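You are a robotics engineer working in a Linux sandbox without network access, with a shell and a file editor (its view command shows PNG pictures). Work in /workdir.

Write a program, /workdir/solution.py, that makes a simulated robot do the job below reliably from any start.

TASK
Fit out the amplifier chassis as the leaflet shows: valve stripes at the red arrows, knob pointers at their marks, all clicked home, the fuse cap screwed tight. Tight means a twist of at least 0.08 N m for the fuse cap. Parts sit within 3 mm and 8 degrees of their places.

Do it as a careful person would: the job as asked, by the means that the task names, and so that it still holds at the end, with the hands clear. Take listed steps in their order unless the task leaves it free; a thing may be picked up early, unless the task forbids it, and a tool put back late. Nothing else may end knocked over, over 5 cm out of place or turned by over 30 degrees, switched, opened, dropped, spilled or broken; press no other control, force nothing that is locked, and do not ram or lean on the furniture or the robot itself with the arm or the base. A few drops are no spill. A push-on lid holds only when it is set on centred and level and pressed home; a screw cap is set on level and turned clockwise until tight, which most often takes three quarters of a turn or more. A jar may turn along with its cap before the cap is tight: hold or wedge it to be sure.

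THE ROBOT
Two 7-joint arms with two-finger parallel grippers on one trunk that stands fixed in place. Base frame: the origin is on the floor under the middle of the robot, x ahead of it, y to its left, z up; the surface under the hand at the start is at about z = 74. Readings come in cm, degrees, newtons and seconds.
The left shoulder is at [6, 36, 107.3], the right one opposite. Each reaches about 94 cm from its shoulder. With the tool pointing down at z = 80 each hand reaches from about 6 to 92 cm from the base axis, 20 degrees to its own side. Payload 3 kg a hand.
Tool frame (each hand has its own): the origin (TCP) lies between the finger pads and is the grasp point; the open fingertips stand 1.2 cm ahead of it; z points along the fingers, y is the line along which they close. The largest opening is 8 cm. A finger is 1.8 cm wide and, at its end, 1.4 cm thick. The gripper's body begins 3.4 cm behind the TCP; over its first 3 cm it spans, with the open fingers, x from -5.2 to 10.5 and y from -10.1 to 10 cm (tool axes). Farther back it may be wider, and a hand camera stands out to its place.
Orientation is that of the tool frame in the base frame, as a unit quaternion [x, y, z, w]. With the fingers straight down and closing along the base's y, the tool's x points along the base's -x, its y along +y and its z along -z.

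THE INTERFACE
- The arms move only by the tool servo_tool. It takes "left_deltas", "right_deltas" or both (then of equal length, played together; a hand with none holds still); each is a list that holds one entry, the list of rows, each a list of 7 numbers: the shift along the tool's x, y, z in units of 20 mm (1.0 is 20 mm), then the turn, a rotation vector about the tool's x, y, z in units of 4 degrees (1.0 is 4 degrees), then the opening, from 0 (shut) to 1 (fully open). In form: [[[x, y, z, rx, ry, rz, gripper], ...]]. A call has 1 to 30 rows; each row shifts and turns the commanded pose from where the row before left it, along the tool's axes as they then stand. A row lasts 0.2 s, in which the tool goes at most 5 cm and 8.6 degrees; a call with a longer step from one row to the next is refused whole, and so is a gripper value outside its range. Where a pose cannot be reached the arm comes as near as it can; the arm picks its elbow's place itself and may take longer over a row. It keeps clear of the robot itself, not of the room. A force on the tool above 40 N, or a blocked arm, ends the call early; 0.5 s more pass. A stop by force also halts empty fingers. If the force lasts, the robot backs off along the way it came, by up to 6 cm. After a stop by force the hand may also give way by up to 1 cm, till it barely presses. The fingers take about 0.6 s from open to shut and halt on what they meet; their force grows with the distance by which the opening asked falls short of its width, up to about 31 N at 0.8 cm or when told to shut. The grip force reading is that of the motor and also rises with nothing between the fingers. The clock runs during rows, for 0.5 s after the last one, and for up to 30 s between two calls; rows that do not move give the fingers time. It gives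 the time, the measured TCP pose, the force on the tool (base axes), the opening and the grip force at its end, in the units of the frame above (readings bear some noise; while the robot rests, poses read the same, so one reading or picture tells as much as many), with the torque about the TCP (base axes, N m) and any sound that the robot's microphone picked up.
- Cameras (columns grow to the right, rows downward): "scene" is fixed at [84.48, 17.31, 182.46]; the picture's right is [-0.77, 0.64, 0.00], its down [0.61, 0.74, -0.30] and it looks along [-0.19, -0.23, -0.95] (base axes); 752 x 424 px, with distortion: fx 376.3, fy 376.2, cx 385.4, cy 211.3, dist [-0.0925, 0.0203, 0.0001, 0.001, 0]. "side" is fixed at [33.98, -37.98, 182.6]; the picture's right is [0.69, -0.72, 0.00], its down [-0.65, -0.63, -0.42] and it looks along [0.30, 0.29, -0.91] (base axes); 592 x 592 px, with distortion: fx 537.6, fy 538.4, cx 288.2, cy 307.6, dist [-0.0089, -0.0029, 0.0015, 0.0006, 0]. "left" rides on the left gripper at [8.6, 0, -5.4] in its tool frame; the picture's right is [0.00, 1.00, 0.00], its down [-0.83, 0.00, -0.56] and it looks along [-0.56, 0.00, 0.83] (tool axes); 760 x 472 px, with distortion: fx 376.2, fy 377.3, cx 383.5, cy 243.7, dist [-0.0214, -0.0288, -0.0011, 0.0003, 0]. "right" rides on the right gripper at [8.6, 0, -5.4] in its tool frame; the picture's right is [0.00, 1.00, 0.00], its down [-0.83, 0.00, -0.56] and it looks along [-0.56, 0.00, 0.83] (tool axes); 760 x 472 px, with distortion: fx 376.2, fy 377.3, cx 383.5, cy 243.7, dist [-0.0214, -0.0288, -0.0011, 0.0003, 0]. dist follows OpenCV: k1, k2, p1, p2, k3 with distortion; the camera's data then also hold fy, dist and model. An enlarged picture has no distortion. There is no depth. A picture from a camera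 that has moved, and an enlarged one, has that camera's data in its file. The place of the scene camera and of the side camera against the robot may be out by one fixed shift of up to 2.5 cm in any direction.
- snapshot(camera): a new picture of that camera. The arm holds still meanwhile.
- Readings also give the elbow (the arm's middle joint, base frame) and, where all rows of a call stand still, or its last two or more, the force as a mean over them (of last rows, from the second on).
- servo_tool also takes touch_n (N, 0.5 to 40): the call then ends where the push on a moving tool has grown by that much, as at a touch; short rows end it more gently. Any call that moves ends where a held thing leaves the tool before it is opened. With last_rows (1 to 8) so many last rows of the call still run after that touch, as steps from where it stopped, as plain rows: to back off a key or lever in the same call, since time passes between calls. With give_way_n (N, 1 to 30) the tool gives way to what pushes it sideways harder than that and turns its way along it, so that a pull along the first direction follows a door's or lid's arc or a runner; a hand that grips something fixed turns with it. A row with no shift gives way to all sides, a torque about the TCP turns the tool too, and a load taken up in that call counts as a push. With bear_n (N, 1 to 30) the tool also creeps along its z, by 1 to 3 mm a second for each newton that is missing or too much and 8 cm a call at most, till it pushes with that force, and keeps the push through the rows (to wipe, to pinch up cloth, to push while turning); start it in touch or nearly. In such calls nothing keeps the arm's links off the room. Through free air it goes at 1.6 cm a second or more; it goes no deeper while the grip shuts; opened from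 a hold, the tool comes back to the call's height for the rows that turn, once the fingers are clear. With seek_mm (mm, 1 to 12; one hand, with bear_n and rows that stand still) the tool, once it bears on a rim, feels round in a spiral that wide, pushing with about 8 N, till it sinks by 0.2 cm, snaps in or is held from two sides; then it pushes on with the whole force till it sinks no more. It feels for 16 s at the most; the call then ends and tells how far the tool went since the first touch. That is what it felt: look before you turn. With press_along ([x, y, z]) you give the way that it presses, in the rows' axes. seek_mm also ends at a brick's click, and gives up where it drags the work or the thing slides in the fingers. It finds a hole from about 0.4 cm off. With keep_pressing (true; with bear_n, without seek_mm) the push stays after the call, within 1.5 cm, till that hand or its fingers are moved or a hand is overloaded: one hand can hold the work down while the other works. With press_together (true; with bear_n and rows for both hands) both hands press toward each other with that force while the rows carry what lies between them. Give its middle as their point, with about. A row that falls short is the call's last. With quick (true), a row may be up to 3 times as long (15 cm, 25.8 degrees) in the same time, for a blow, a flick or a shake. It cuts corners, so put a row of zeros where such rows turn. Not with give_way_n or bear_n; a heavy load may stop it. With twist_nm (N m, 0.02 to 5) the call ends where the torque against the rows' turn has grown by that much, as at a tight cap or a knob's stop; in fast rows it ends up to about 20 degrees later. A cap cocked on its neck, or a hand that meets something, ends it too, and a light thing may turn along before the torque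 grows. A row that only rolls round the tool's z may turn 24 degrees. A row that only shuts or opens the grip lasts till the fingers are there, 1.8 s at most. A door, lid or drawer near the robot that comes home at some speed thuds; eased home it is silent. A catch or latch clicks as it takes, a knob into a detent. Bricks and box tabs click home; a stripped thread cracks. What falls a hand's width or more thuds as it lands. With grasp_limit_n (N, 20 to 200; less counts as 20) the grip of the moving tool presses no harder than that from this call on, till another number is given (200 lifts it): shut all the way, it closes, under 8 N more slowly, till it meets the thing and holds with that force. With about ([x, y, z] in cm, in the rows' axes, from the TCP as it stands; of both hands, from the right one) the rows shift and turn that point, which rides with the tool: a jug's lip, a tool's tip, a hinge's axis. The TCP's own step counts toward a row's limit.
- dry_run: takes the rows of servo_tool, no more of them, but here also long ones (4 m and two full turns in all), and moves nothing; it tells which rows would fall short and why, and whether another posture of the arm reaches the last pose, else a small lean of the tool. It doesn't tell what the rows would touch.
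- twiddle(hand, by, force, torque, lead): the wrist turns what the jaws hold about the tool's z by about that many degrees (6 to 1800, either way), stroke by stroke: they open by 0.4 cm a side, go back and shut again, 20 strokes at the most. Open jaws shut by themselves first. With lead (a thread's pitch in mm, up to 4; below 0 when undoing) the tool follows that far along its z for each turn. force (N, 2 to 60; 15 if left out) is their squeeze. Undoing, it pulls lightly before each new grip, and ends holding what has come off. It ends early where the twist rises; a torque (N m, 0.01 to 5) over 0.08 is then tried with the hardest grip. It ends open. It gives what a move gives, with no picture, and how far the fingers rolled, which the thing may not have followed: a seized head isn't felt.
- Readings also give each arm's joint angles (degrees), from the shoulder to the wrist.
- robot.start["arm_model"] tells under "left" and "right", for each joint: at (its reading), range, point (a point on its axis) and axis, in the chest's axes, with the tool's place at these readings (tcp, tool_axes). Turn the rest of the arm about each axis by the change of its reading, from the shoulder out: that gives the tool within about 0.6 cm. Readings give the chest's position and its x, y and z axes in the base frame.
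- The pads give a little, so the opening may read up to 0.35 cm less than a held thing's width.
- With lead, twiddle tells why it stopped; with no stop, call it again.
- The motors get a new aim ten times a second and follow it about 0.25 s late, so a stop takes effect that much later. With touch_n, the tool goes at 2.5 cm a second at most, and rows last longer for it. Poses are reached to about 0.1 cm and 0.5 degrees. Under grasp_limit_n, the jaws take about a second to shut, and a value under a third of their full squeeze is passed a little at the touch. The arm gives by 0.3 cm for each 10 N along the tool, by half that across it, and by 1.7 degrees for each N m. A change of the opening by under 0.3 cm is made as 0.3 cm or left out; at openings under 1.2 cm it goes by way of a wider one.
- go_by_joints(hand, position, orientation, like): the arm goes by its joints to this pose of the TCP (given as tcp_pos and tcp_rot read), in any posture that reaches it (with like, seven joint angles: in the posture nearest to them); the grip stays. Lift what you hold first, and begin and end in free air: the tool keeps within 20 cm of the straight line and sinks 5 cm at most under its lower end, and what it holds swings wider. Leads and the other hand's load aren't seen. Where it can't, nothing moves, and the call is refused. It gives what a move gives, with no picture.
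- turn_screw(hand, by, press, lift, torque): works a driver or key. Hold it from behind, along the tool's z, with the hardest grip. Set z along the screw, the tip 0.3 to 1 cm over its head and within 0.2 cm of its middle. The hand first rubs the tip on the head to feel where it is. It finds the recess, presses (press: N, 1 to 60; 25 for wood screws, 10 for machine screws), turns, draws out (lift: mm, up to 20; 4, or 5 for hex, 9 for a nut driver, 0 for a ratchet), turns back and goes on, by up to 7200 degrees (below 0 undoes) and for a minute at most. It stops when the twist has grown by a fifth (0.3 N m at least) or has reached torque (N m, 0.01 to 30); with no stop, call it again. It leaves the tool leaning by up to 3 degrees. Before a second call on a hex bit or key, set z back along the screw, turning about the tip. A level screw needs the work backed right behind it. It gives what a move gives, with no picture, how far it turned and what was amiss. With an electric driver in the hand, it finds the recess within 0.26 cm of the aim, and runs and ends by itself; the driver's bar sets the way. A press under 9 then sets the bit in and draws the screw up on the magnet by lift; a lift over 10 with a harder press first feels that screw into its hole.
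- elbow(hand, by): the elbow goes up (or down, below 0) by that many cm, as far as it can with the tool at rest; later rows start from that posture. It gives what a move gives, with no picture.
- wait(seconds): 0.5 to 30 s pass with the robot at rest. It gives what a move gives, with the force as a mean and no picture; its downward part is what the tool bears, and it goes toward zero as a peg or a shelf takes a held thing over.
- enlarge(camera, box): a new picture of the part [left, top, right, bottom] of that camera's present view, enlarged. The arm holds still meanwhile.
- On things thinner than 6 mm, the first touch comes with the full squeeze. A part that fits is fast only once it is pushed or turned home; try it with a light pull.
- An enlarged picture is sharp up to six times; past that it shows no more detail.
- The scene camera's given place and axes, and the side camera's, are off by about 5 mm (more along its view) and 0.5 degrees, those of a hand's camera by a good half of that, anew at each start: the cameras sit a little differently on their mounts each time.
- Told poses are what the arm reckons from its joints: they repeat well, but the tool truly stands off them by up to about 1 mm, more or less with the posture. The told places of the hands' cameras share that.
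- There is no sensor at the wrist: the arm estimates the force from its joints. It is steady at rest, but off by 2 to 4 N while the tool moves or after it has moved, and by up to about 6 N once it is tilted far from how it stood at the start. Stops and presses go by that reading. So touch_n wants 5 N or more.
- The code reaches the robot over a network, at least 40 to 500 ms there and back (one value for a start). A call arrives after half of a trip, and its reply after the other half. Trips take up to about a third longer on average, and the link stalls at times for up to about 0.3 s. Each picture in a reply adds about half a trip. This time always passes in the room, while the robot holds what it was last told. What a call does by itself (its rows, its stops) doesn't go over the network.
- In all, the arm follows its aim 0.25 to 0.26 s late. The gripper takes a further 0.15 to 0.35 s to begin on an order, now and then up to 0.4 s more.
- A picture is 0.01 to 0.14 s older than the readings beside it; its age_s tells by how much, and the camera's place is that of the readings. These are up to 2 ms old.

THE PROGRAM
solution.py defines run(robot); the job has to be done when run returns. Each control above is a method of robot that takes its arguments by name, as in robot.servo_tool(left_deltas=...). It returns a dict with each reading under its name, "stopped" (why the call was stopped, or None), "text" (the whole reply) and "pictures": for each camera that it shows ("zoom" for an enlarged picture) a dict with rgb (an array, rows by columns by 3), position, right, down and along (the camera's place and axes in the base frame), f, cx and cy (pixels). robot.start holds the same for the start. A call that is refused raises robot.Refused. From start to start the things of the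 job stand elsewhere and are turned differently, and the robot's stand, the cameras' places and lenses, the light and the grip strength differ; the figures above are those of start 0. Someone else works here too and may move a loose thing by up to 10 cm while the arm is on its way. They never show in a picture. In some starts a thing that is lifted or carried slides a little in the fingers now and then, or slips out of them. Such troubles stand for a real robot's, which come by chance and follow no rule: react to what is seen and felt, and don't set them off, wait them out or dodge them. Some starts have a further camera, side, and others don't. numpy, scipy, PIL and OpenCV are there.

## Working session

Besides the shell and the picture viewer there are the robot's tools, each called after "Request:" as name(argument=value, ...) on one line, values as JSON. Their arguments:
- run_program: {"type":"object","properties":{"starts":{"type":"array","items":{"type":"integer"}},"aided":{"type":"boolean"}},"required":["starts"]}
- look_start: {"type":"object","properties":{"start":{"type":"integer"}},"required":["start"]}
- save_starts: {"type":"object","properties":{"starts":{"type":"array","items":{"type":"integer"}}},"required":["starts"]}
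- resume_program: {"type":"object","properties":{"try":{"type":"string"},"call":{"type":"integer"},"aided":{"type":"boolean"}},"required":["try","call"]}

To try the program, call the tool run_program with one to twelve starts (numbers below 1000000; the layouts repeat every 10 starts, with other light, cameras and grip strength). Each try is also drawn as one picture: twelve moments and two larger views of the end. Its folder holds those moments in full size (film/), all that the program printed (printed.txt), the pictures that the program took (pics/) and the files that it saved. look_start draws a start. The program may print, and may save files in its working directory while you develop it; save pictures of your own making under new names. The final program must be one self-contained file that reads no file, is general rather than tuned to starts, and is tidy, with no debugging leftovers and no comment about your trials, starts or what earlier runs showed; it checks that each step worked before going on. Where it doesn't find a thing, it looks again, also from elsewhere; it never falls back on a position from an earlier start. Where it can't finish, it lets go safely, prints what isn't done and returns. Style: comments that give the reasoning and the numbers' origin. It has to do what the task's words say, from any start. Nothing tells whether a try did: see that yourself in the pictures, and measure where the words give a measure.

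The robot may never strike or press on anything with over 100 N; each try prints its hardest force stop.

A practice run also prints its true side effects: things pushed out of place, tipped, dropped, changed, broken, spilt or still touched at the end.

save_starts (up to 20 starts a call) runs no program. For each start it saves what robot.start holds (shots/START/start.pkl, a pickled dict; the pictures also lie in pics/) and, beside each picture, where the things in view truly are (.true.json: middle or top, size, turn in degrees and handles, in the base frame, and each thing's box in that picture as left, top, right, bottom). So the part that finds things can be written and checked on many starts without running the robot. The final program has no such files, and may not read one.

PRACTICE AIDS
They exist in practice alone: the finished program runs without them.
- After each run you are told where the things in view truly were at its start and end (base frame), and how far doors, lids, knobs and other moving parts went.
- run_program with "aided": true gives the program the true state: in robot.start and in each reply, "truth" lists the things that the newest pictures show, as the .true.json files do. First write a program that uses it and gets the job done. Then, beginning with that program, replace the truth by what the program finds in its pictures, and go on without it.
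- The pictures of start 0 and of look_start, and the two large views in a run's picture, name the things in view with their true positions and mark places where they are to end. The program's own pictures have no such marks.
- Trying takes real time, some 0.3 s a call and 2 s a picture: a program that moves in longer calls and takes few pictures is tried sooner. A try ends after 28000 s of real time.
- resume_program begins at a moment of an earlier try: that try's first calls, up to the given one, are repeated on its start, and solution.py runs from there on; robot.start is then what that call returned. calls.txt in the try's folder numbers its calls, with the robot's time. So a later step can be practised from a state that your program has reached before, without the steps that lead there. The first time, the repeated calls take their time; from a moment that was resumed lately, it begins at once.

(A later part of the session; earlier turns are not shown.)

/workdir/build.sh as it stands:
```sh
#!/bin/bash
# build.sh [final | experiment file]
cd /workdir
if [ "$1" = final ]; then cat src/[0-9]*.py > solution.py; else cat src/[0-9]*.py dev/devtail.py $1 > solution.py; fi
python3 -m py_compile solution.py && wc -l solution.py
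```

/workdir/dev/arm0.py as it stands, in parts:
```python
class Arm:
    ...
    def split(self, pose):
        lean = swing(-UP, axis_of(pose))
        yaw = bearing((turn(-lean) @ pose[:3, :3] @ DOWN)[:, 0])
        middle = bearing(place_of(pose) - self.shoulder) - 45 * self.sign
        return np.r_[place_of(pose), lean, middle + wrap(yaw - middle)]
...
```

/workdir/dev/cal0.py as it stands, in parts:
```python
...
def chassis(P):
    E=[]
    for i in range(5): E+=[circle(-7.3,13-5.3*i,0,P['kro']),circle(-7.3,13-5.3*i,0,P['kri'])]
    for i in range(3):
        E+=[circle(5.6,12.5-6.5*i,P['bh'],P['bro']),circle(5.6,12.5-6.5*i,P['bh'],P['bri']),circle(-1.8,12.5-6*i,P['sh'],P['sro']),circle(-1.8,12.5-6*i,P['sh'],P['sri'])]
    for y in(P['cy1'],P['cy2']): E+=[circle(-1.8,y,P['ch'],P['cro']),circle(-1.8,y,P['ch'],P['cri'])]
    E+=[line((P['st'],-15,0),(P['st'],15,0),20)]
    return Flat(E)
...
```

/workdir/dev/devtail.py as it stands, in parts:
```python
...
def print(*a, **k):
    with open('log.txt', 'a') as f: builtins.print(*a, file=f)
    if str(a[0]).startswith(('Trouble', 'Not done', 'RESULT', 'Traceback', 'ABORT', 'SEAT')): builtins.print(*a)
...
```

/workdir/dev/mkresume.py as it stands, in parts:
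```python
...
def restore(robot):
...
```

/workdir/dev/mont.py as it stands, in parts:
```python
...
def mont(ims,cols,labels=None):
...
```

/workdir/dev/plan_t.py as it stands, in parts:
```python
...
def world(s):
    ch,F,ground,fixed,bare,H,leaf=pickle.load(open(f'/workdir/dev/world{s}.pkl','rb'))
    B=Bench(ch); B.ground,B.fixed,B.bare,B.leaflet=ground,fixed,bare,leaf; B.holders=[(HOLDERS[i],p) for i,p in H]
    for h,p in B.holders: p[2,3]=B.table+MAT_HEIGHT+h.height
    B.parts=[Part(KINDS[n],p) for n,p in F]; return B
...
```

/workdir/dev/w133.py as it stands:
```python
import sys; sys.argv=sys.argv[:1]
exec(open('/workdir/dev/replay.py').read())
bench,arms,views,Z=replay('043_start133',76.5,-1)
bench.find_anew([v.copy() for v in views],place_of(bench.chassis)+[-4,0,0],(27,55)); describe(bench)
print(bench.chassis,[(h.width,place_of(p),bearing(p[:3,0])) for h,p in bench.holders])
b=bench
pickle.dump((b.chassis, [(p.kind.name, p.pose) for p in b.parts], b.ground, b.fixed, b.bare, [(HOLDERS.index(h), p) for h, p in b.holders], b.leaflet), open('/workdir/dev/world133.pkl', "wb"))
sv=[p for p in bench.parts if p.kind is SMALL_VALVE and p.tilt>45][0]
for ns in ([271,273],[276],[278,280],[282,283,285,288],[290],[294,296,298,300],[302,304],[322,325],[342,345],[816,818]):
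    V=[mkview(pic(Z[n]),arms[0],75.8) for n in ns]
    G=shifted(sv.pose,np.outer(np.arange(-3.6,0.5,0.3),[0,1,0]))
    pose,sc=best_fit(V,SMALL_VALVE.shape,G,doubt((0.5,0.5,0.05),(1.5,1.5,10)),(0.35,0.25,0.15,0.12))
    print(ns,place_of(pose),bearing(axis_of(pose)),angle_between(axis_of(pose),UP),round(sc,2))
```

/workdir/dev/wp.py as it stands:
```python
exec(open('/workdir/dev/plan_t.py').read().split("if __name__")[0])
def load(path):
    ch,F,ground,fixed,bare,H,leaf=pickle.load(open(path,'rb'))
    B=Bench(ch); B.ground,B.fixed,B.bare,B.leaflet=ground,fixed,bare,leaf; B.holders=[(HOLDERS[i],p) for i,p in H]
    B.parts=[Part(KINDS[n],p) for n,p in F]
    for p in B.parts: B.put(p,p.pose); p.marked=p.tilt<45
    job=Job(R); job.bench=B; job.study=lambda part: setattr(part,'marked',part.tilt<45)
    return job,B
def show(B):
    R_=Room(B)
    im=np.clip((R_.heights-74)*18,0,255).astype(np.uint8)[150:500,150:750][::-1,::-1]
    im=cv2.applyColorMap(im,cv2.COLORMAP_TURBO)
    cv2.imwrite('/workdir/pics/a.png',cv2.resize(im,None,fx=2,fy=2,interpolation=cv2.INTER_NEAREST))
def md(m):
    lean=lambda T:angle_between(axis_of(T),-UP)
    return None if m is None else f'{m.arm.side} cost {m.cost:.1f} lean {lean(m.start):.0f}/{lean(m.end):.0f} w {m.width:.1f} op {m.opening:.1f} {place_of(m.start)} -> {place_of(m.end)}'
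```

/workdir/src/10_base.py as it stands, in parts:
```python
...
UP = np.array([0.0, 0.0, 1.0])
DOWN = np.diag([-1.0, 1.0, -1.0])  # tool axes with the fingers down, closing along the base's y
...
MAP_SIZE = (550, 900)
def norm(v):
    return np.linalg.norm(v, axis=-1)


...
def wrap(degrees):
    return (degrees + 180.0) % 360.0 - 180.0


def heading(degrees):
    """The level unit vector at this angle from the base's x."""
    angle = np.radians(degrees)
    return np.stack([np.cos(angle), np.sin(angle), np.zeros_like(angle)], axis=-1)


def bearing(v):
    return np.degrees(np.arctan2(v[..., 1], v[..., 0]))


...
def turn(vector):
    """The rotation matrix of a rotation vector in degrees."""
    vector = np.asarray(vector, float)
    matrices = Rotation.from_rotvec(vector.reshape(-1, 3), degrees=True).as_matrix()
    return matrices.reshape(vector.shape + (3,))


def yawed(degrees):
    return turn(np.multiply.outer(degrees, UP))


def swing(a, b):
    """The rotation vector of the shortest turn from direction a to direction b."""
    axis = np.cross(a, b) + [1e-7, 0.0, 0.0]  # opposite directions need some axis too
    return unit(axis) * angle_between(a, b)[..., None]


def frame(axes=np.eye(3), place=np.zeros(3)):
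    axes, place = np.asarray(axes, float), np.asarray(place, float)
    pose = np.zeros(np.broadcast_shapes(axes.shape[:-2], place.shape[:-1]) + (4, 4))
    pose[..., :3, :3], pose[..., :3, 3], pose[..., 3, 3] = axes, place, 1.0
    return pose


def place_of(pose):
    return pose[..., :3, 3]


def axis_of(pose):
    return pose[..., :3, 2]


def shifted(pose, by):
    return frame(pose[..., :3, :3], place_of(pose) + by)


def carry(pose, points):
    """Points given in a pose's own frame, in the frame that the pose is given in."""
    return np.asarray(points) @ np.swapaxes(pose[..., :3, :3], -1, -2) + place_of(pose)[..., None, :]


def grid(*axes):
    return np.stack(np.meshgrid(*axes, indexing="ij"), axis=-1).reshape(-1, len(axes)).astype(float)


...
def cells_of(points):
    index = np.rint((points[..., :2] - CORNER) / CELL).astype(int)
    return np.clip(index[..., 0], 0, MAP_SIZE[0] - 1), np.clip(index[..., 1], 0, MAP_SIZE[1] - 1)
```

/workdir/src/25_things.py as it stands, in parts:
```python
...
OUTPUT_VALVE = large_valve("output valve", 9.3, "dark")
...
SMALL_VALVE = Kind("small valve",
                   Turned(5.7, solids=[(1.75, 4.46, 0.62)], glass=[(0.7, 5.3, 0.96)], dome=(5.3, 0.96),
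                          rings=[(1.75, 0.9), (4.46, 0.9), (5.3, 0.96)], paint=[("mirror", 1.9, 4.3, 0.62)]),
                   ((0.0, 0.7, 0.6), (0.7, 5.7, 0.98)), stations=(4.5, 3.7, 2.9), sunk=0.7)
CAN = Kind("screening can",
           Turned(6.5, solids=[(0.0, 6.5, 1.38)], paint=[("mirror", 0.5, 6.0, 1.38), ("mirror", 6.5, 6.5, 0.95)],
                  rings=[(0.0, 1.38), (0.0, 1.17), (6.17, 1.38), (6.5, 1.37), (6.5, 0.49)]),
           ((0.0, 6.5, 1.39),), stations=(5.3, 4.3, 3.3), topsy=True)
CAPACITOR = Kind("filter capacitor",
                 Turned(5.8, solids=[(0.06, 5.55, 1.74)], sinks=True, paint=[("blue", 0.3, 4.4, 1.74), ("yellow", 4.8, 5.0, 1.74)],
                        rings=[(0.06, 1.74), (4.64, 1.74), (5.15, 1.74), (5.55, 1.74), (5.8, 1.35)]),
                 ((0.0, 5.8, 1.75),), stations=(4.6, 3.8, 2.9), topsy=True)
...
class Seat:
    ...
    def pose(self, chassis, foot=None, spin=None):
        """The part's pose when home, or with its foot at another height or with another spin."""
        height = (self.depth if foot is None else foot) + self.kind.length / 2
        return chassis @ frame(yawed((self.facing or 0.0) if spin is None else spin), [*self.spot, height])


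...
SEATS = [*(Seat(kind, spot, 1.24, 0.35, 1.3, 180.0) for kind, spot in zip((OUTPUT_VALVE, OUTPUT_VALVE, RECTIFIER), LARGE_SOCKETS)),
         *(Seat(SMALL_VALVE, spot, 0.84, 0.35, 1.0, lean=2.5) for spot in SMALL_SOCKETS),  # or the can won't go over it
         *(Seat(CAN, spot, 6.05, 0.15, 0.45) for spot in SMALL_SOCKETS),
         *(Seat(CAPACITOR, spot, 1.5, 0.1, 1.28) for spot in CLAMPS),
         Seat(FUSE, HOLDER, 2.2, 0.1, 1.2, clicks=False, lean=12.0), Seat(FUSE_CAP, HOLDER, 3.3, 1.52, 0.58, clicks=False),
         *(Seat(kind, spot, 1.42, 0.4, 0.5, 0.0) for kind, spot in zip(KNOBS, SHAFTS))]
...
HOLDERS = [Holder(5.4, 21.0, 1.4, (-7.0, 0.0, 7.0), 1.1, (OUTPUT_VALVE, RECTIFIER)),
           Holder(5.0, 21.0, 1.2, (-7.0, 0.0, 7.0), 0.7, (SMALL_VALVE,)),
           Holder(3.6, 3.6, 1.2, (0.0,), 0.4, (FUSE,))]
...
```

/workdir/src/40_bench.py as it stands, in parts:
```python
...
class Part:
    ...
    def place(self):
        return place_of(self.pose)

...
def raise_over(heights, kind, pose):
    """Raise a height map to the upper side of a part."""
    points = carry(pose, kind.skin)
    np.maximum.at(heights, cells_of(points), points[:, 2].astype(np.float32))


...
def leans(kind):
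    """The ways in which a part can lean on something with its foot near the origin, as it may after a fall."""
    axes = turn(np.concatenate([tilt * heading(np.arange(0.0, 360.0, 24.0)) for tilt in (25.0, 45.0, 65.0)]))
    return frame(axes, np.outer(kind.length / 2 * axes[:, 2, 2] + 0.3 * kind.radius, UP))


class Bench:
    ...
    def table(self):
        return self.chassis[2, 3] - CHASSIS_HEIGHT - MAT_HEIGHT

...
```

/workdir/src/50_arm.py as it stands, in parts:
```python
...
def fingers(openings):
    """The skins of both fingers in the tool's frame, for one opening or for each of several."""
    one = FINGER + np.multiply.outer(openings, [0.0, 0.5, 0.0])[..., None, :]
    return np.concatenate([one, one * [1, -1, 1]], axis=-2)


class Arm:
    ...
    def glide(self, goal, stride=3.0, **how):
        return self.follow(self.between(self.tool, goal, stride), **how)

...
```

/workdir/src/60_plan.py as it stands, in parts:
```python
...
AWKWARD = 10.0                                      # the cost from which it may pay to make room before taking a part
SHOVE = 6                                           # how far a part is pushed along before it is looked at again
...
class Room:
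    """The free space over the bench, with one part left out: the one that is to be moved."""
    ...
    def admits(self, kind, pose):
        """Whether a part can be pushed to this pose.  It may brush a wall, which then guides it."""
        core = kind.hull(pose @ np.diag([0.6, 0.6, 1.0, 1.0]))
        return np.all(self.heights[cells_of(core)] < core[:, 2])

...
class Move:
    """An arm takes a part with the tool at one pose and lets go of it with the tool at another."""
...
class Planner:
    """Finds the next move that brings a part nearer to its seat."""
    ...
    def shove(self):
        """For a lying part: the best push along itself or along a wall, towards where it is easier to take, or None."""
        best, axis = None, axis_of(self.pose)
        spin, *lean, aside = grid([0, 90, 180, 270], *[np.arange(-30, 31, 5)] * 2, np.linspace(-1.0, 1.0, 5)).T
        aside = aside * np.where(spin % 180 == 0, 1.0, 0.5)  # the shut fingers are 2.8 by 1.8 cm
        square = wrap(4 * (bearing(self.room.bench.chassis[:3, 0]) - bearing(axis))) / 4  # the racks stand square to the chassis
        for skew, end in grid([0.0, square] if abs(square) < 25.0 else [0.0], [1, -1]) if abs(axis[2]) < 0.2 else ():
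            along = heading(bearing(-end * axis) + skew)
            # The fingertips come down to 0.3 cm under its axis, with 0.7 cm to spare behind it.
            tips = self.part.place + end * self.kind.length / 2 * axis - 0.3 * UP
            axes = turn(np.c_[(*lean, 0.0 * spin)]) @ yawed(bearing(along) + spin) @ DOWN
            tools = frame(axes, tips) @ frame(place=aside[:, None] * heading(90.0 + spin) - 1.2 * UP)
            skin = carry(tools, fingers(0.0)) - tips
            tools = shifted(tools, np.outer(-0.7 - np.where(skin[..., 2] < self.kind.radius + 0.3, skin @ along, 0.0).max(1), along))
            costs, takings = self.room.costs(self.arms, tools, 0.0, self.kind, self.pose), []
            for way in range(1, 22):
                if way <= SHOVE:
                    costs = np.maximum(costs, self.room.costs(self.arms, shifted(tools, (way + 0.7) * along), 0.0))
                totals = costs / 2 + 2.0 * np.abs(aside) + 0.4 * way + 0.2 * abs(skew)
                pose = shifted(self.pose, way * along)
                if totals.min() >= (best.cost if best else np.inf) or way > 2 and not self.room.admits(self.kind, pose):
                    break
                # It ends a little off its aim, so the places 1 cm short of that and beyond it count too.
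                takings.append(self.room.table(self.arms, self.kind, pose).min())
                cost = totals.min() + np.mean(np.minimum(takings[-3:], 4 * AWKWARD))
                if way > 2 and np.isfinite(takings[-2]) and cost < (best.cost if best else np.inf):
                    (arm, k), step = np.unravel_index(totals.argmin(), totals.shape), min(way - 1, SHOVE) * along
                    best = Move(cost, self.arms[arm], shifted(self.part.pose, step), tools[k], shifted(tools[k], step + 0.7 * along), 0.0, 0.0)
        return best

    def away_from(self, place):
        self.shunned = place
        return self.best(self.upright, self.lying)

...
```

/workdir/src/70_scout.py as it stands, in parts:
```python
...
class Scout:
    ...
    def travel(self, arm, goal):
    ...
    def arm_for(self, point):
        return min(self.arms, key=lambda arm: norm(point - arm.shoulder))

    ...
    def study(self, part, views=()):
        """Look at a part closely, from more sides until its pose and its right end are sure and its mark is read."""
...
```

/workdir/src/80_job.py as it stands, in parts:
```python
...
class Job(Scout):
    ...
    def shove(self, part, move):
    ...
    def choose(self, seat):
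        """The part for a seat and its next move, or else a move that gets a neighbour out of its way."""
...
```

```bash
cd /workdir && export OMP_NUM_THREADS=1 && cat > dev/p133.py <<'EOF'
import sys; A=sys.argv[1:]; sys.argv=sys.argv[:1]
exec(open('/workdir/dev/plan_t.py').read())
def state(y=21.45,x=79.95,flip=False,done=5):
    B=world(133)
    sv=[p for p in B.parts if p.kind is SMALL_VALVE and p.tilt>45][0]
    sv.pose=frame(turn(swing(UP,np.array([0,1.0 if flip else -1.0,0]))),[x,y,75.76])
    for seat in SEATS[:done]:
        p=next(p for p in B.parts if p.kind is seat.kind and not p.seat and p is not sv); p.seat=seat; p.pose=seat.pose(B.chassis); p.fast=True
    job=Job(R); job.bench=B; job.study=lambda part: setattr(part,'marked',part.tilt<45)
    return job,sv
if __name__=='__main__' and not A:
    job,sv=state(); B=job.bench
    P=Planner(B,job.arms,sv,SEATS[5]); print('taking',P.taking.min(),'shove',P.shove())
    for y in np.arange(18,38,1.0):
        print(y,P.room.table(job.arms,SMALL_VALVE,shifted(P.pose,[0,y-21.45,0])).min().round(1),P.room.admits(SMALL_VALVE,shifted(P.pose,[0,y-21.45,0])),end=' | ')
    print()
    for lean in (30,45,60):
      spin,*ln,aside=grid([0,90,180,270],*[np.arange(-lean,lean+1,5)]*2,np.linspace(-1,1,5)).T
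      along=np.array([0,1.0,0])
      for dz in (-0.3,0.0,0.3,0.5):
        tips=sv.place-SMALL_VALVE.length/2*along+dz*UP
        axes=turn(np.c_[(*ln,0*spin)])@yawed(90+spin)@DOWN
        tools=frame(axes,tips)@frame(place=aside[:,None]*heading(90+spin)-1.2*UP)
        skin=carry(tools,fingers(0.0))-tips
        tools=shifted(tools,np.outer(-0.7-np.where(skin[...,2]<SMALL_VALVE.radius-dz,skin@along,0).max(1),along))
        costs=P.room.costs(job.arms,tools,0.0,SMALL_VALVE,P.pose); n=[np.isfinite(costs).sum()]
        for way in range(1,7):
            costs=np.maximum(costs,P.room.costs(job.arms,shifted(tools,(way+0.7)*along),0.0)); n.append(np.isfinite(costs).sum())
        k=np.unravel_index(costs.argmin(),costs.shape)[1]
        print(lean,dz,np.array(n),costs.min().round(1),spin[k],ln[0][k],ln[1][k],aside[k])
EOF
time python3 dev/p133.py
```

```text
taking inf shove Move(cost=np.float64(13.189693134128873), arm=<__main__.Arm object at 0x7f5076ad02f0>, pose=array([[ 1. ,  0. ,  0. , 80. ],
       [ 0. ,  0. , -1. , 27.4],
       [ 0. ,  1. ,  0. , 75.8],
       [ 0. ,  0. ,  0. ,  1. ]]), start=array([[ 0. ,  1. ,  0.3, 80.1],
       [ 0.9,  0. , -0.3, 16.8],
       [-0.3,  0.3, -0.9, 76.7],
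       [ 0. ,  0. ,  0. ,  1. ]]), end=array([[ 0. ,  1. ,  0.3, 80.1],
       [ 0.9,  0. , -0.3, 23.5],
       [-0.3,  0.3, -0.9, 76.7],
       [ 0. ,  0. ,  0. ,  1. ]]), width=0.0, opening=0.0, seat=None)
18.0 9.2 True | 19.0 6.9 True | 20.0 inf True | 21.0 inf True | 22.0 inf True | 23.0 inf True | 24.0 8.4 True | 25.0 8.3 True | 26.0 8.2 True | 27.0 4.7 True | 28.0 4.7 True | 29.0 4.7 True | 30.0 4.7 True | 31.0 4.7 True | 32.0 4.7 True | 33.0 4.7 True | 34.0 4.7 True | 35.0 4.6 True | 36.0 4.6 True | 37.0 4.6 True | 
30 -0.3 [44  1  1  1  1  1  1] 9.4 180.0 -20.0 -15.0 -0.5
30 0.0 [78 16 16 16 16 16 16] 6.7 180.0 -20.0 -5.0 -0.5
30 0.3 [112  48  48  48  48  48  48] 6.3 180.0 -15.0 0.0 1.0
30 0.5 [126  85  84  84  84  84  84] 5.2 180.0 -20.0 10.0 1.0
45 -0.3 [44  1  1  1  1  1  1] 9.4 180.0 -20.0 -15.0 -0.5
45 0.0 [78 16 16 16 16 16 16] 6.7 180.0 -20.0 -5.0 -0.5
45 0.3 [115  51  51  51  51  51  51] 6.3 180.0 -15.0 0.0 1.0
45 0.5 [158 102  98  98  98  98  98] 5.2 180.0 -20.0 10.0 1.0
60 -0.3 [44  1  1  1  1  1  1] 9.4 180.0 -20.0 -15.0 -0.5
60 0.0 [78 16 16 16 16 16 16] 6.7 180.0 -20.0 -5.0 -0.5
60 0.3 [115  51  51  51  51  51  51] 6.3 180.0 -15.0 0.0 1.0
60 0.5 [158 102  98  98  98  98  98] 5.2 180.0 -20.0 10.0 1.0
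real	0m19.118s
user	0m17.618s
sys	0m1.219s
```

View /workdir/pics/end.png

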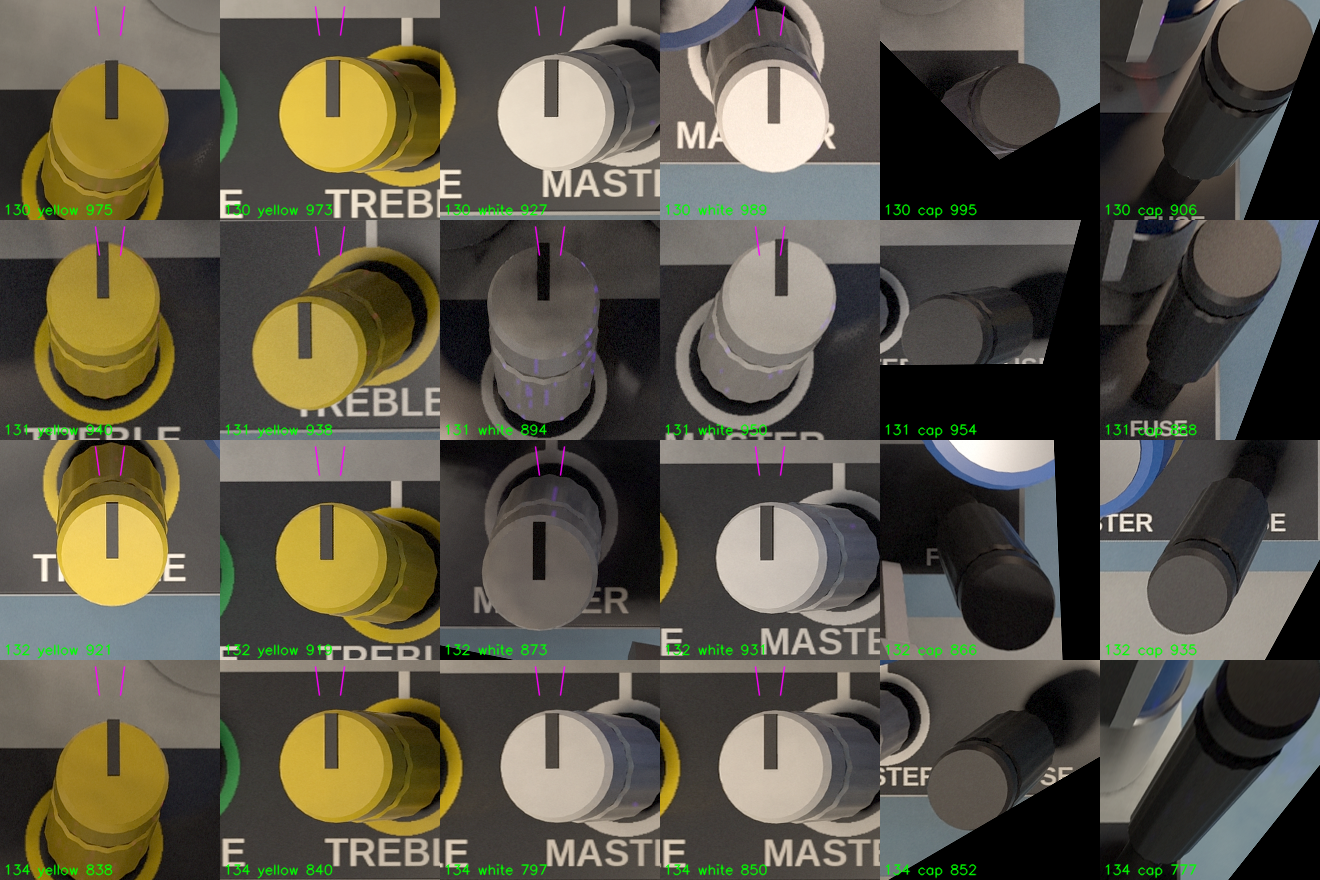

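```bash
cd /workdir && nproc && free -g | head -2 && cat > dev/mc2.py <<'EOF'
"""mc2.py seed n : a lying part at random places close to walls; how often is the planner stuck?"""
import sys; A=sys.argv[1:]; sys.argv=sys.argv[:1]
exec(open('/workdir/dev/plan_t.py').read())
import os
if os.environ.get('PATCH'): exec(open(os.environ['PATCH']).read())
def case(seed):
    rng=np.random.default_rng(seed)
    while True:
        B=world(rng.choice([0,1,2,3,4,5,6,7,8,9,11,14,17,133]))
        if len(B.parts)==18: break
    k=rng.choice([0,1,2,3,4,5,5,5,6,7,8,9,10,12,13,15,17]); seat=SEATS[k]
    pool=[p for p in B.parts if p.kind is seat.kind]; part=max(pool,key=lambda p:p.tilt+rng.uniform(0,5))
    for s in SEATS[:k]:
        p=next(p for p in B.parts if p.kind is s.kind and not p.seat and p is not part); p.seat=s; p.pose=s.pose(B.chassis); p.fast=True
    B.parts=[p for p in B.parts if p is part or p.seat or p.kind is not seat.kind]
    room=Room(B,part); kind=part.kind
    for _ in range(100000):
        c=part.place+rng.uniform(0,10)*heading(rng.uniform(0,360))
        a=rng.uniform(0,360) if rng.random()<0.5 else 90*rng.integers(4)+rng.normal(0,4)
        pose=frame(turn(swing(UP,heading(a))),[*c[:2],B.ground[cells_of(c)]+kind.radius])
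        pts=carry(pose,kind.skin[::7])
        if np.any(room.heights[cells_of(pts)]>pts[:,2]+0.06): continue
        near=(room.grown[...,3][cells_of(pts)]>B.ground[cells_of(c)]+0.9).any()
        if near or rng.random()<0.01: break
    part.pose=pose
    return B,part,seat
def play(seed):
    B,part,seat=case(seed); job=Job(R); job.bench=B; job.study=lambda part: setattr(part,'marked',part.tilt<45)
    line=f'{seed} {seat.kind.name} ch {place_of(B.chassis)[:2]} at {(part.place-place_of(B.chassis))[:2]} dir {bearing(axis_of(part.pose)):.0f}:'; t=time.time()
    for hop in range(10):
        try: p,m=job.choose(seat)
        except Stuck: line+=' STUCK'; break
        if p is not part: line+=f' <{p.kind.name[:8]}>'
        if not m.width: line+=f' shove{(place_of(m.end)-place_of(m.start))[:2]}z{carry(m.start,fingers(0.0))[:,2].min()-p.place[2]:.1f}'
        line+=f' {m.cost:.0f}'; p.pose=m.pose
        if m.seat or (p is part and m.width): line+=' ok'; break
    else: line+=' ENDLESS'
    print(line,f'[{time.time()-t:.0f}s]',flush=True)
if __name__=='__main__':
    for a in A:
        for seed in (range(*map(int,a.split(':'))) if ':' in a else [int(a)]): play(seed)
EOF
export OMP_NUM_THREADS=1; N=$(nproc); for i in $(seq 0 $((N-1))); do timeout 520 python3 dev/mc2.py $i:400:$N > /tmp/mc_old_$i.txt 2>&1 & done; wait; cat /tmp/mc_old_*.txt | wc -l; cat /tmp/mc_old_*.txt | grep -c shove; cat /tmp/mc_old_*.txt | grep -v " ok" | sort -n | cut -c1-160
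```

```text
2
               total        used        free      shared  buff/cache   available
Mem:               3           0           3           0           0           3
65
3
3 output valve ch [ 76.4 -11. ] at [14.4 20.2] dir -133: STUCK [1s]
8 small valve ch [ 66.5 -11.1] at [ 14.4 -14.5] dir 111: <screenin> 42 STUCK [10s]
38 screening can ch [76.5 -1.1] at [ 13.4 -22.9] dir 175: STUCK [2s]
59 screening can ch [ 76.4 -11. ] at [ 12.1 -24.1] dir -10: <filter c> 10 <filter c> 25 STUCK [20s]
```

```bash
cd /workdir && export OMP_NUM_THREADS=1 && cat > dev/mcshow.py <<'EOF'
import sys; S=sys.argv[1:]; sys.argv=sys.argv[:1]
exec(open('/workdir/dev/mc2.py').read())
ims=[]
for s in S:
    B,part,seat=case(int(s)); H=Room(B,part).heights; own=np.zeros(MAP_SIZE,np.float32); raise_over(own,part.kind,part.pose)
    im=cv2.applyColorMap((255*np.clip((H-74)/16,0,1)**0.5).astype(np.uint8),cv2.COLORMAP_VIRIDIS); im[own>0]=(0,0,255)
    i,j=cells_of(part.place); im=np.pad(im,((100,100),(100,100),(0,0)))[i:i+200,j:j+200][::-1,::-1]
    ims.append(cv2.resize(im,None,fx=2,fy=2,interpolation=cv2.INTER_NEAREST))
cv2.imwrite('/workdir/pics/a.png',mont(ims,min(4,len(ims)),S))
EOF
python3 dev/mcshow.py 3 8 38 59; cat /tmp/mc_old_*.txt | grep shove | cut -c1-200
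```

```text
29 output valve ch [76.5 -1. ] at [13.6 30.7] dir -92: shove[0.2 6.7]z-0.7 20 <rectifie> 15 shove[0.2 6.7]z-0.8 13 37 ok [61s]
58 small valve ch [ 71.5 -10.9] at [ 4.3 17.3] dir 176: shove[-6.7 -0. ]z-0.9 12 shove[-6.7 -0. ]z-0.9 9 42 ok [23s]
64 white knob ch [ 71.5 -10.9] at [-5.5 35.5] dir -86: shove[-0.5  6.7]z-0.4 5 39 ok [11s]
```

View /workdir/pics/a.png

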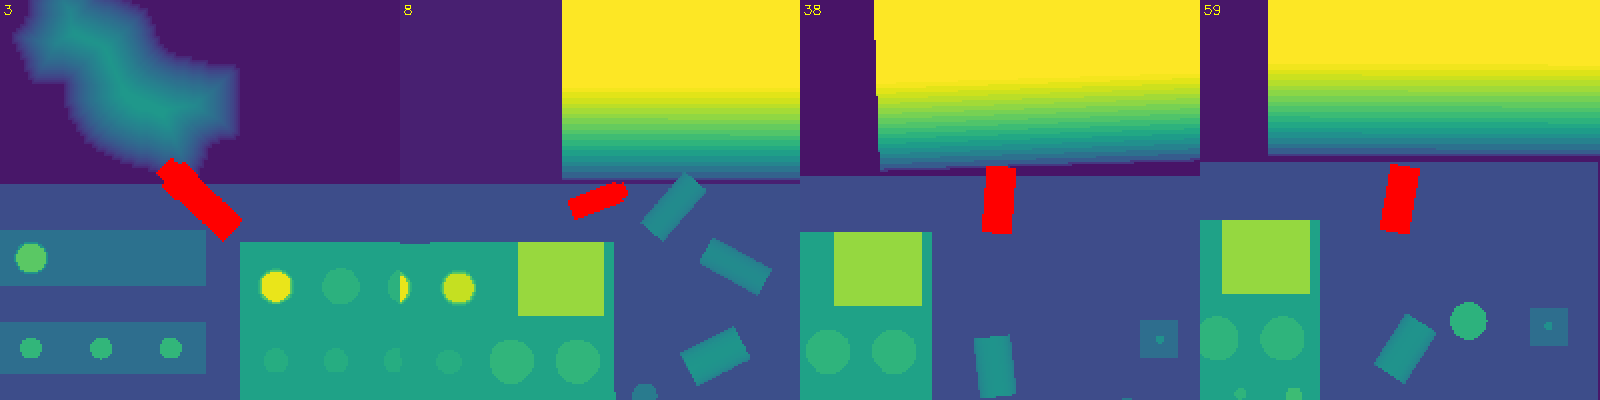

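```bash
cd /workdir && export OMP_NUM_THREADS=1 && cat dev/mc.py; cat > dev/dist.py <<'EOF'
import sys; sys.argv=sys.argv[:1]
exec(open('/workdir/dev/plan_t.py').read())
for s in range(10):
    B=world(s); c=place_of(B.chassis)
    print(s,c[:2],'leaf',None if B.leaflet is None else (B.leaflet[:2].mean(0)-c)[:2],' '.join(f'{p.kind.name[:3]}{(p.place-c)[:2].round().astype(int)}'+(f'/{bearing(axis_of(p.pose)):.0f}' if 45<p.tilt<135 else '/flip') for p in B.parts if p.tilt>45))
EOF
python3 dev/dist.py
```

```text
exec(open('/workdir/dev/wp.py').read())
import zlib
def state(path):
    ch,P,ground,fixed,bare,H,leaf,arms,fails=pickle.loads(zlib.decompress(open(path,'rb').read()))
    B=Bench(ch); B.ground,B.fixed,B.bare,B.leaflet=ground,fixed,bare,leaf; B.holders=[(HOLDERS[i],p) for i,p in H]
    B.parts=[Part(KINDS[n],p,None if s is None else SEATS[s],f,m) for n,p,s,f,m in P]; return B
if __name__=='__main__':
  rng=np.random.default_rng(int(sys.argv[1]))
  for run in sys.argv[2:]:
    B=state(sorted(glob.glob(f'/workdir/runs/{run}/s*_0.z'))[0]) if '_' in run else world(int(run))
    B.holders=[(h,shifted(p,rng.normal(size=3)*[0.1,0.1,0])) for h,p in B.holders]
    for p in B.parts:
        if 60<p.tilt<120:
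            for _ in range(20):
                q=frame(yawed(rng.normal()*5)@p.pose[:3,:3],p.place+rng.normal(size=3)*[0.3,0.3,0.04])
                if Room(B,p).admits(p.kind,q@np.diag([1.5,1.5,1,1])@frame(place=[0,0,0])) or _==19: break
            if _<19: p.pose=q
    t0=time.time(); out=simulate(B,rng,SEATS[:int(os.environ.get('N',18))])
    print(run,'FAIL' if any('FAIL' in o for o in out) else 'ok',round(time.time()-t0),' | '.join(o for o in out if 'FAIL' in o or 'SHOVE' in o or o.count('(')>3),flush=True)
0 [66.5 -1.1] leaf [ 17.  -32.1] out[13 23]/-79 fil[-27 -25]/-73 scr[  5 -23]/67 scr[ 12 -23]/-10 sma[ 4 25]/-104
1 [ 66.5 -11. ] leaf [ 16.7 -31.9] fil[-14 -22]/9 fil[ -1 -26]/-64 out[ 0 25]/173 scr[ 14 -22]/-41 scr[  8 -28]/-119 sma[-4 20]/170 fus[-19 -44]/-177
2 [71.5 -1.1] leaf [ 17.9 -34.2] fil[-19 -20]/-140 fil[ -5 -20]/-177 out[ 0 23]/-174 scr[ 14 -27]/-80 scr[  4 -28]/83 sma[-9 26]/-139 red[-18 -32]/-174
3 [76.5 -1.1] leaf [ 17.4 -32. ] fil[ -3 -22]/-173 fil[ -9 -23]/-100 out[13 24]/-87 scr[  4 -25]/-180 sma[ 4 25]/-90
4 [ 76.5 -11. ] leaf [ 17.3 -32.1] fil[ -3 -25]/-33 scr[  6 -26]/-99 scr[ 11 -26]/-145 fus[ -6 -47]/-89
5 [71.4  8.9] leaf [ 16.7 -32. ] fil[ -2 -52]/177 fil[ -1 -24]/-58 out[14 24]/-90 sma[-1 18]/-11
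6 [ 71.6 -10.9] leaf [ 17.3 -31.9] fil[ -4 -21]/-5 fil[ -3 -28]/84 scr[  5 -28]/10 out[ 4 23]/-94 scr[ 12 -27]/-99 fus[-10 -47]/-79
7 [ 71.5 -10.9] leaf [ 17.  -31.2] fil[ -2 -33]/-179 fil[-18 -25]/169 scr[  5 -24]/-60
8 [71.5 -6.1] leaf [ 17.3 -32. ] fil[  0 -20]/-88 fil[ -6 -24]/102 scr[ 12 -23]/91 scr[  5 -25]/-51 sma[ 0 18]/162
9 [ 71.5 -11.1] leaf [ 16.8 -31.9] fil[-27 -22]/67 fil[  0 -35]/2 scr[  5 -27]/-8 sma[ 4 23]/-107
```

Request:
save_starts(starts=[133])

```text
shots/133: start.pkl, pics/000_scene.true.json, pics/000_right.true.json, pics/000_left.true.json, pics/000_side.true.json
```

```bash
cd /workdir && export OMP_NUM_THREADS=1 && cat >> dev/w133.py <<'EOF'
import zlib
st=(b.chassis,[(p.kind.name,p.pose,None,False,False) for p in b.parts],b.ground,b.fixed,b.bare,[(HOLDERS.index(h),p) for h,p in b.holders],b.leaflet,[(a.mount,a.white,8.0) for a in arms],[])
open('/workdir/dev/s133_93.z','wb').write(zlib.compress(pickle.dumps(st)))
EOF
python3 dev/w133.py > /dev/null; cat > dev/x_drag.py <<'EOF'


def experiment(robot):
    job = restore(robot); b = job.bench
    def tell(what, place):
        r = robot.snapshot(camera='scene')
        t = min(r['truth'], key=lambda t: norm(place - t['centre']))
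        builtins.print('##', what, t['name'], t['centre'], t.get('yaw'), t.get('tilt'))
        return np.array(t['centre'])
    def drag(part, along, way, spin, lean, station, force):
        job.study(part); tell('before', part.place)
        axis = axis_of(part.pose) * np.sign(axis_of(part.pose) @ along)
        arm = job.arm_for(part.place); arm.aperture = 0.0
        axes = turn(lean) @ yawed(spin) @ DOWN
        top = part.place + station * axis + part.kind.radius * UP
        tool = frame(axes, top) @ frame(place=-1.2 * UP)
        skin = carry(tool, fingers(0.0)); low = skin[skin[:, 2] < skin[:, 2].min() + 0.05].mean(0)
        tool = shifted(tool, top - low)
        builtins.print('  cost', Room(b, part).costs([arm], tool, 0.0))
        job.travel(arm, shifted(tool, 3.0 * UP))
        arm.glide(shifted(tool, 0.6 * UP), 0.5)
        why = arm.glide(shifted(tool, -0.8 * UP), 0.085, touch_n=5.0)
        builtins.print('  touch', why, place_of(arm.tool) - place_of(tool), arm.reply[arm.side + '_ft_force'])
        why = arm.glide(shifted(arm.tool, way * axis), 0.3, bear_n=force, press_along=(-arm.tool[2, :3]).tolist())
        builtins.print('  drag', why, place_of(arm.tool) - place_of(tool), arm.reply[arm.side + '_ft_force'])
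        arm.glide(shifted(arm.tool, 4.0 * UP), 1.0)
        job.travel(arm, arm.home)
        part.pose = frame(part.pose[:3, :3], tell('after', part.place + way * axis))
    pick = lambda kind, y: min((p for p in b.parts if p.kind is kind and p.tilt > 45), key=lambda p: abs(p.place[1] - y))
    X, Y = np.eye(3)[:2]
    for args in [(pick(SMALL_VALVE, 25), Y, 4.0, 0.0, [0, 0, 0], 0.0, 8.0),
                 (pick(SMALL_VALVE, 25), Y, 4.0, 90.0, [0, -20, 0], 0.0, 8.0),
                 (pick(CAN, -26), X, 3.0, 90.0, [0, -20, 0], 0.0, 8.0),
                 (pick(CAN, -26), -X, 3.0, 90.0, [0, -28, 0], 2.0, 8.0),
                 (pick(OUTPUT_VALVE, 23), Y, 3.0, 0.0, [0, -45, 0], 0.0, 8.0),
                 (pick(CAPACITOR, -23.3), X, 2.0, 0.0, [0, -30, 0], 0.0, 8.0)]:
        try: drag(*args)
        except Mishap as m: builtins.print('MISHAP', m)
EOF
ls shots/133; python3 dev/mkresume.py 133 dev/s133_93.z dev/x_drag.py && ./build.sh dev/x_resumed.py
```

```text
pics
start.pkl
2298 solution.py
```

```bash
cd /workdir && export OMP_NUM_THREADS=1 && python3 - <<'EOF'
s=open('dev/x_drag.py').read()
a=s.index("        axes = turn(lean)"); b=s.index("        job.travel(arm, shifted(tool, 3.0")
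s=s[:a]+'''        leans = grid(*[np.arange(-45, 46, 5)] * 2, [0.0])
        axes = np.concatenate([turn(leans) @ yawed(spin + k) @ DOWN for k in (0.0, 180.0)])
        top = part.place + station * axis + part.kind.radius * UP
        skin = carry(frame(axes), fingers(0.0))
        low = skin[..., 2] < skin[..., 2].min(1, keepdims=True) + 0.15
        tools = frame(axes, top - (skin * low[..., None]).sum(1) / low.sum(1)[:, None])
        room = Room(b, part)
        costs = np.max([room.costs([arm], shifted(tools, w * axis), 0.0)[0] for w in np.linspace(0, way, 4)], axis=0)
        k = np.argmin(costs + np.tile(norm(leans - lean), 2)); tool = tools[k]
        builtins.print('  cost', costs[k], leans[k % len(leans)], 'touching points', low[k].sum())
        if np.isinf(costs[k]): return
'''+s[b:]
open('dev/x_drag.py','w').write(s)
EOF
python3 dev/mkresume.py 133 dev/s133_93.z dev/x_drag.py && ./build.sh dev/x_resumed.py
```

```text
2303 solution.py
```

Request:
resume_program(try="043_start133", call=93, aided=true)

```text
start 133: the program ran to its end; ended at 474 s after 79 calls; force stops 2, the hardest at 40 N; side effects: none; picture: runs/045_start133/film.png
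truly, at the start (base frame, cm): amplifier chassis middle [76.5, -1.0, 80.1], turned -90.0 degrees; glass fuse middle [76.0, -40.0, 76.4], turned -90.0 degrees; small valve middle [76.0, 36.0, 78.1], turned -90.0 degrees; screening can middle [80.9, -26.2, 76.2], turned -21.0 degrees; small valve middle [76.0, 29.0, 78.1], turned -90.0 degrees; screening can middle [86.5, -31.0, 78.0], turned -90.0 degrees; small valve middle [80.2, 24.5, 75.8], turned 89.0 degrees; screening can middle [86.5, -38.0, 78.0], turned -90.0 degrees; output valve middle [85.0, 29.0, 79.7], turned -65.0 degrees; output valve middle [89.8, 23.1, 76.3], turned -87.0 degrees; rectifier valve middle [85.0, 36.0, 78.9], turned -55.0 degrees; filter capacitor middle [73.3, -23.5, 76.5], turned 49.0 degrees; filter capacitor middle [67.4, -24.1, 76.5], turned -5.0 degrees; red pointer knob middle [68.9, -36.7, 75.7], turned 161.0 degrees; blue pointer knob middle [67.0, 22.0, 75.7], turned -115.0 degrees; green pointer knob middle [65.3, 39.3, 75.7], turned -107.0 degrees
truly, at the end (base frame, cm): amplifier chassis middle [76.5, -1.0, 80.1], turned -90.0 degrees; glass fuse middle [76.0, -40.0, 76.4], turned -90.0 degrees; small valve middle [76.0, 36.0, 78.1], turned -90.0 degrees; screening can middle [83.4, -26.6, 76.2], turned -90.0 degrees; small valve middle [76.0, 29.0, 78.1], turned -90.0 degrees; screening can middle [86.5, -31.0, 78.0], turned -90.0 degrees; small valve middle [80.1, 25.9, 75.8], turned 178.0 degrees; screening can middle [86.5, -38.0, 78.0], turned -90.0 degrees; output valve middle [85.0, 29.0, 79.7], turned -65.0 degrees; output valve middle [89.5, 23.1, 76.3], turned -166.0 degrees; rectifier valve middle [85.0, 36.0, 78.9], turned -55.0 degrees; filter capacitor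 middle [74.1, -23.1, 76.5], turned 96.0 degrees; filter capacitor middle [67.5, -24.2, 76.6], turned -10.0 degrees; red pointer knob middle [68.9, -36.7, 75.7], turned 161.0 degrees; blue pointer knob middle [67.0, 22.0, 75.7], turned -115.0 degrees; green pointer knob middle [65.3, 39.3, 75.7], turned -107.0 degrees
## before small valve [79.9, 24.5, 75.8] 179.0 90
  cost 6.699861047080461 [0. 0. 0.] touching points 20
  touch stopped in row 11 (left hand): the force on the tool changed by as much as was asked; the commanded pose now lies on the row's line, as far along as the tool got [ 0.02 -0.    0.05] [0.0, -0.2, 1.2]
  drag None [0.14 3.65 0.54] [-2.0, -6.8, 16.3]
## after small valve [80.1, 25.9, 75.8] 178.0 90
## before small valve [80.1, 25.9, 75.8] 178.0 90
  cost inf [-45. -45.   0.] touching points 2
## before screening can [80.9, -26.6, 76.1] -90.0 90
  cost 3.834524515353613 [  0. -15.   0.] touching points 4
  touch stopped in row 14 (right hand): the force on the tool changed by as much as was asked; the commanded pose now lies on the row's line, as far along as the tool got [ 0.03 -0.   -0.09] [-0.8, -1.5, -0.9]
  drag None [ 2.9  -0.02 -0.13] [-5.4, -1.0, 8.7]
## after screening can [83.4, -26.6, 76.1] -90.0 90
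## before screening can [83.4, -26.6, 76.1] -90.0 90
  cost 4.319261116132433 [  0. -15.   0.] touching points 4
  touch stopped in row 13 (right hand): the force on the tool changed by as much as was asked; the commanded pose now lies on the row's line, as far along as the tool got [-0.01 -0.   -0.1 ] [-0.3, 0.0, 1.3]
  drag stopped in row 10 (right hand): the force on the tool passed its limit at 40 N (the readings are from after the stop); the commanded pose is now the measured one [-2.27 -0.01 -0.33] [0.4, -0.2, 3.1]
## after screening can [83.4, -26.6, 76.2] -90.0 90
## before output valve [89.5, 23.1, 76.3] -166.0 92
  cost inf [-45. -45.   0.] touching points 2
## before filter capacitor [73.3, -23.4, 76.6] 96.0 90
  cost 3.9009520796918515 [  5. -15.   0.] touching points 4
  touch stopped in row 13 (right hand): the force on the tool changed by as much as was asked; the commanded pose now lies on the row's line, as far along as the tool got [-0.05 -0.04 -0.11] [0.4, -1.1, -0.5]
  drag stopped in row 6 (right hand): the force on the tool passed its limit at 40 N (the readings are from after the stop); the commanded pose is now the measured one [ 1.07  0.09 -0.08] [-0.6, -0.8, 2.0]
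## after filter capacitor [74.1, -23.1, 76.5] 96.0 90
RESULT ------------------ troubles 0 t=474 real=117 calls=79
```

```bash
cd /workdir && export OMP_NUM_THREADS=1 && python3 - <<'EOF'
s=open('src/60_plan.py').read()
old=s[s.index("        best, axis = None, axis_of(self.pose)\n"):s.index("    def away_from")]
new='''        best, axis = None, axis_of(self.pose)
        # The fingertips come down to 0.3 cm under its axis, or stay as far over it to pass above a rack.
        spin, *lean, aside, height = grid([0, 90, 180, 270], *[np.arange(-30, 31, 5)] * 2, np.linspace(-1.0, 1.0, 5), [-0.3, 0.0, 0.3]).T
        aside = aside * np.where(spin % 180 == 0, 1.0, 0.5)  # the shut fingers are 2.8 by 1.8 cm
        square = wrap(4 * (bearing(self.room.bench.chassis[:3, 0]) - bearing(axis))) / 4  # the racks stand square to the chassis
        for skew, end in grid([0.0, square] if abs(square) < 25.0 else [0.0], [1, -1]) if abs(axis[2]) < 0.2 else ():
            along, behind = heading(bearing(-end * axis) + skew), self.part.place + end * self.kind.length / 2 * axis
            axes = turn(np.c_[(*lean, 0.0 * spin)]) @ yawed(bearing(along) + spin) @ DOWN
            tools = frame(axes, behind + np.outer(height, UP)) @ frame(place=aside[:, None] * heading(90.0 + spin) - 1.2 * UP)
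            skin = carry(tools, fingers(0.0)) - behind  # they keep 0.7 cm from its end on the way down
            tools = shifted(tools, np.outer(-0.7 - np.where(skin[..., 2] < self.kind.radius, skin @ along, 0.0).max(1), along))
            costs, takings = self.room.costs(self.arms, tools, 0.0, self.kind, self.pose), []
            live = np.isfinite(costs).any(0)
            tools, costs, doubts = tools[live], costs[:, live], (2.0 * np.abs(aside) + 4.0 * (height + 0.3))[live]
            for way in range(1, 22) if live.any() else ():
                if way <= SHOVE:
                    costs = np.maximum(costs, self.room.costs(self.arms, shifted(tools, (way + 0.7) * along), 0.0))
                totals = costs / 2 + doubts + 0.4 * way + 0.2 * abs(skew)
                pose = shifted(self.pose, way * along)
                if totals.min() >= (best.cost if best else np.inf) or way > 2 and not self.room.admits(self.kind, pose):
                    break
                # It ends a little off its aim, so the places 1 cm short of that and beyond it count too.
                takings.append(self.room.table(self.arms, self.kind, pose).min())
                cost = totals.min() + np.mean(np.minimum(takings[-3:], 4 * AWKWARD))
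                if way > 2 and np.isfinite(takings[-2]) and cost < (best.cost if best else np.inf):
                    (arm, k), step = np.unravel_index(totals.argmin(), totals.shape), min(way - 1, SHOVE) * along
                    best = Move(cost, self.arms[arm], shifted(self.part.pose, step), tools[k], shifted(tools[k], step + 0.7 * along), 0.0, 0.0)
        return best

'''
open('src/60_plan.py','w').write(s.replace(old,new))
EOF
cat > /tmp/t.py <<'EOF'
import sys; sys.argv=['x','1']
exec(open('/workdir/dev/p133.py').read())
for x,y,flip in [(79.95,21.45,False),(80.1,21.4,False),(79.5,21.4,False),(80.6,21.0,True),(81.2,22.5,False),(80.1,20.0,True)]:
    job,sv=state(y,x,flip); t=time.time()
    m=Planner(job.bench,job.arms,sv,SEATS[5]).shove()
    print(x,y,flip,m and (round(m.cost,1),place_of(m.start),place_of(m.end),axis_of(m.start),'lowest',carry(m.start,fingers(0.0))[:,2].min().round(2)),round(time.time()-t))
EOF
python3 /tmp/t.py
```

```text
79.95 21.45 False (np.float64(13.0), array([80.3, 17. , 76.9]), array([80.3, 23.7, 76.9]), array([ 0.1, -0.3, -0.9]), 'lowest', np.float64(75.36)) 6
80.1 21.4 False (np.float64(12.0), array([80. , 17. , 76.9]), array([80. , 23.7, 76.9]), array([ 0.1, -0.3, -0.9]), 'lowest', np.float64(75.32)) 6
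79.5 21.4 False (np.float64(13.9), array([79.5, 17.1, 77.2]), array([79.5, 23.8, 77.2]), array([ 0. , -0.3, -1. ]), 'lowest', np.float64(75.81)) 6
80.6 21.0 True None 2
81.2 22.5 False (np.float64(13.3), array([80.2, 18. , 76.6]), array([80.2, 23.7, 76.6]), array([ 0. , -0.2, -1. ]), 'lowest', np.float64(75.3)) 6
80.1 20.0 True None 2
```

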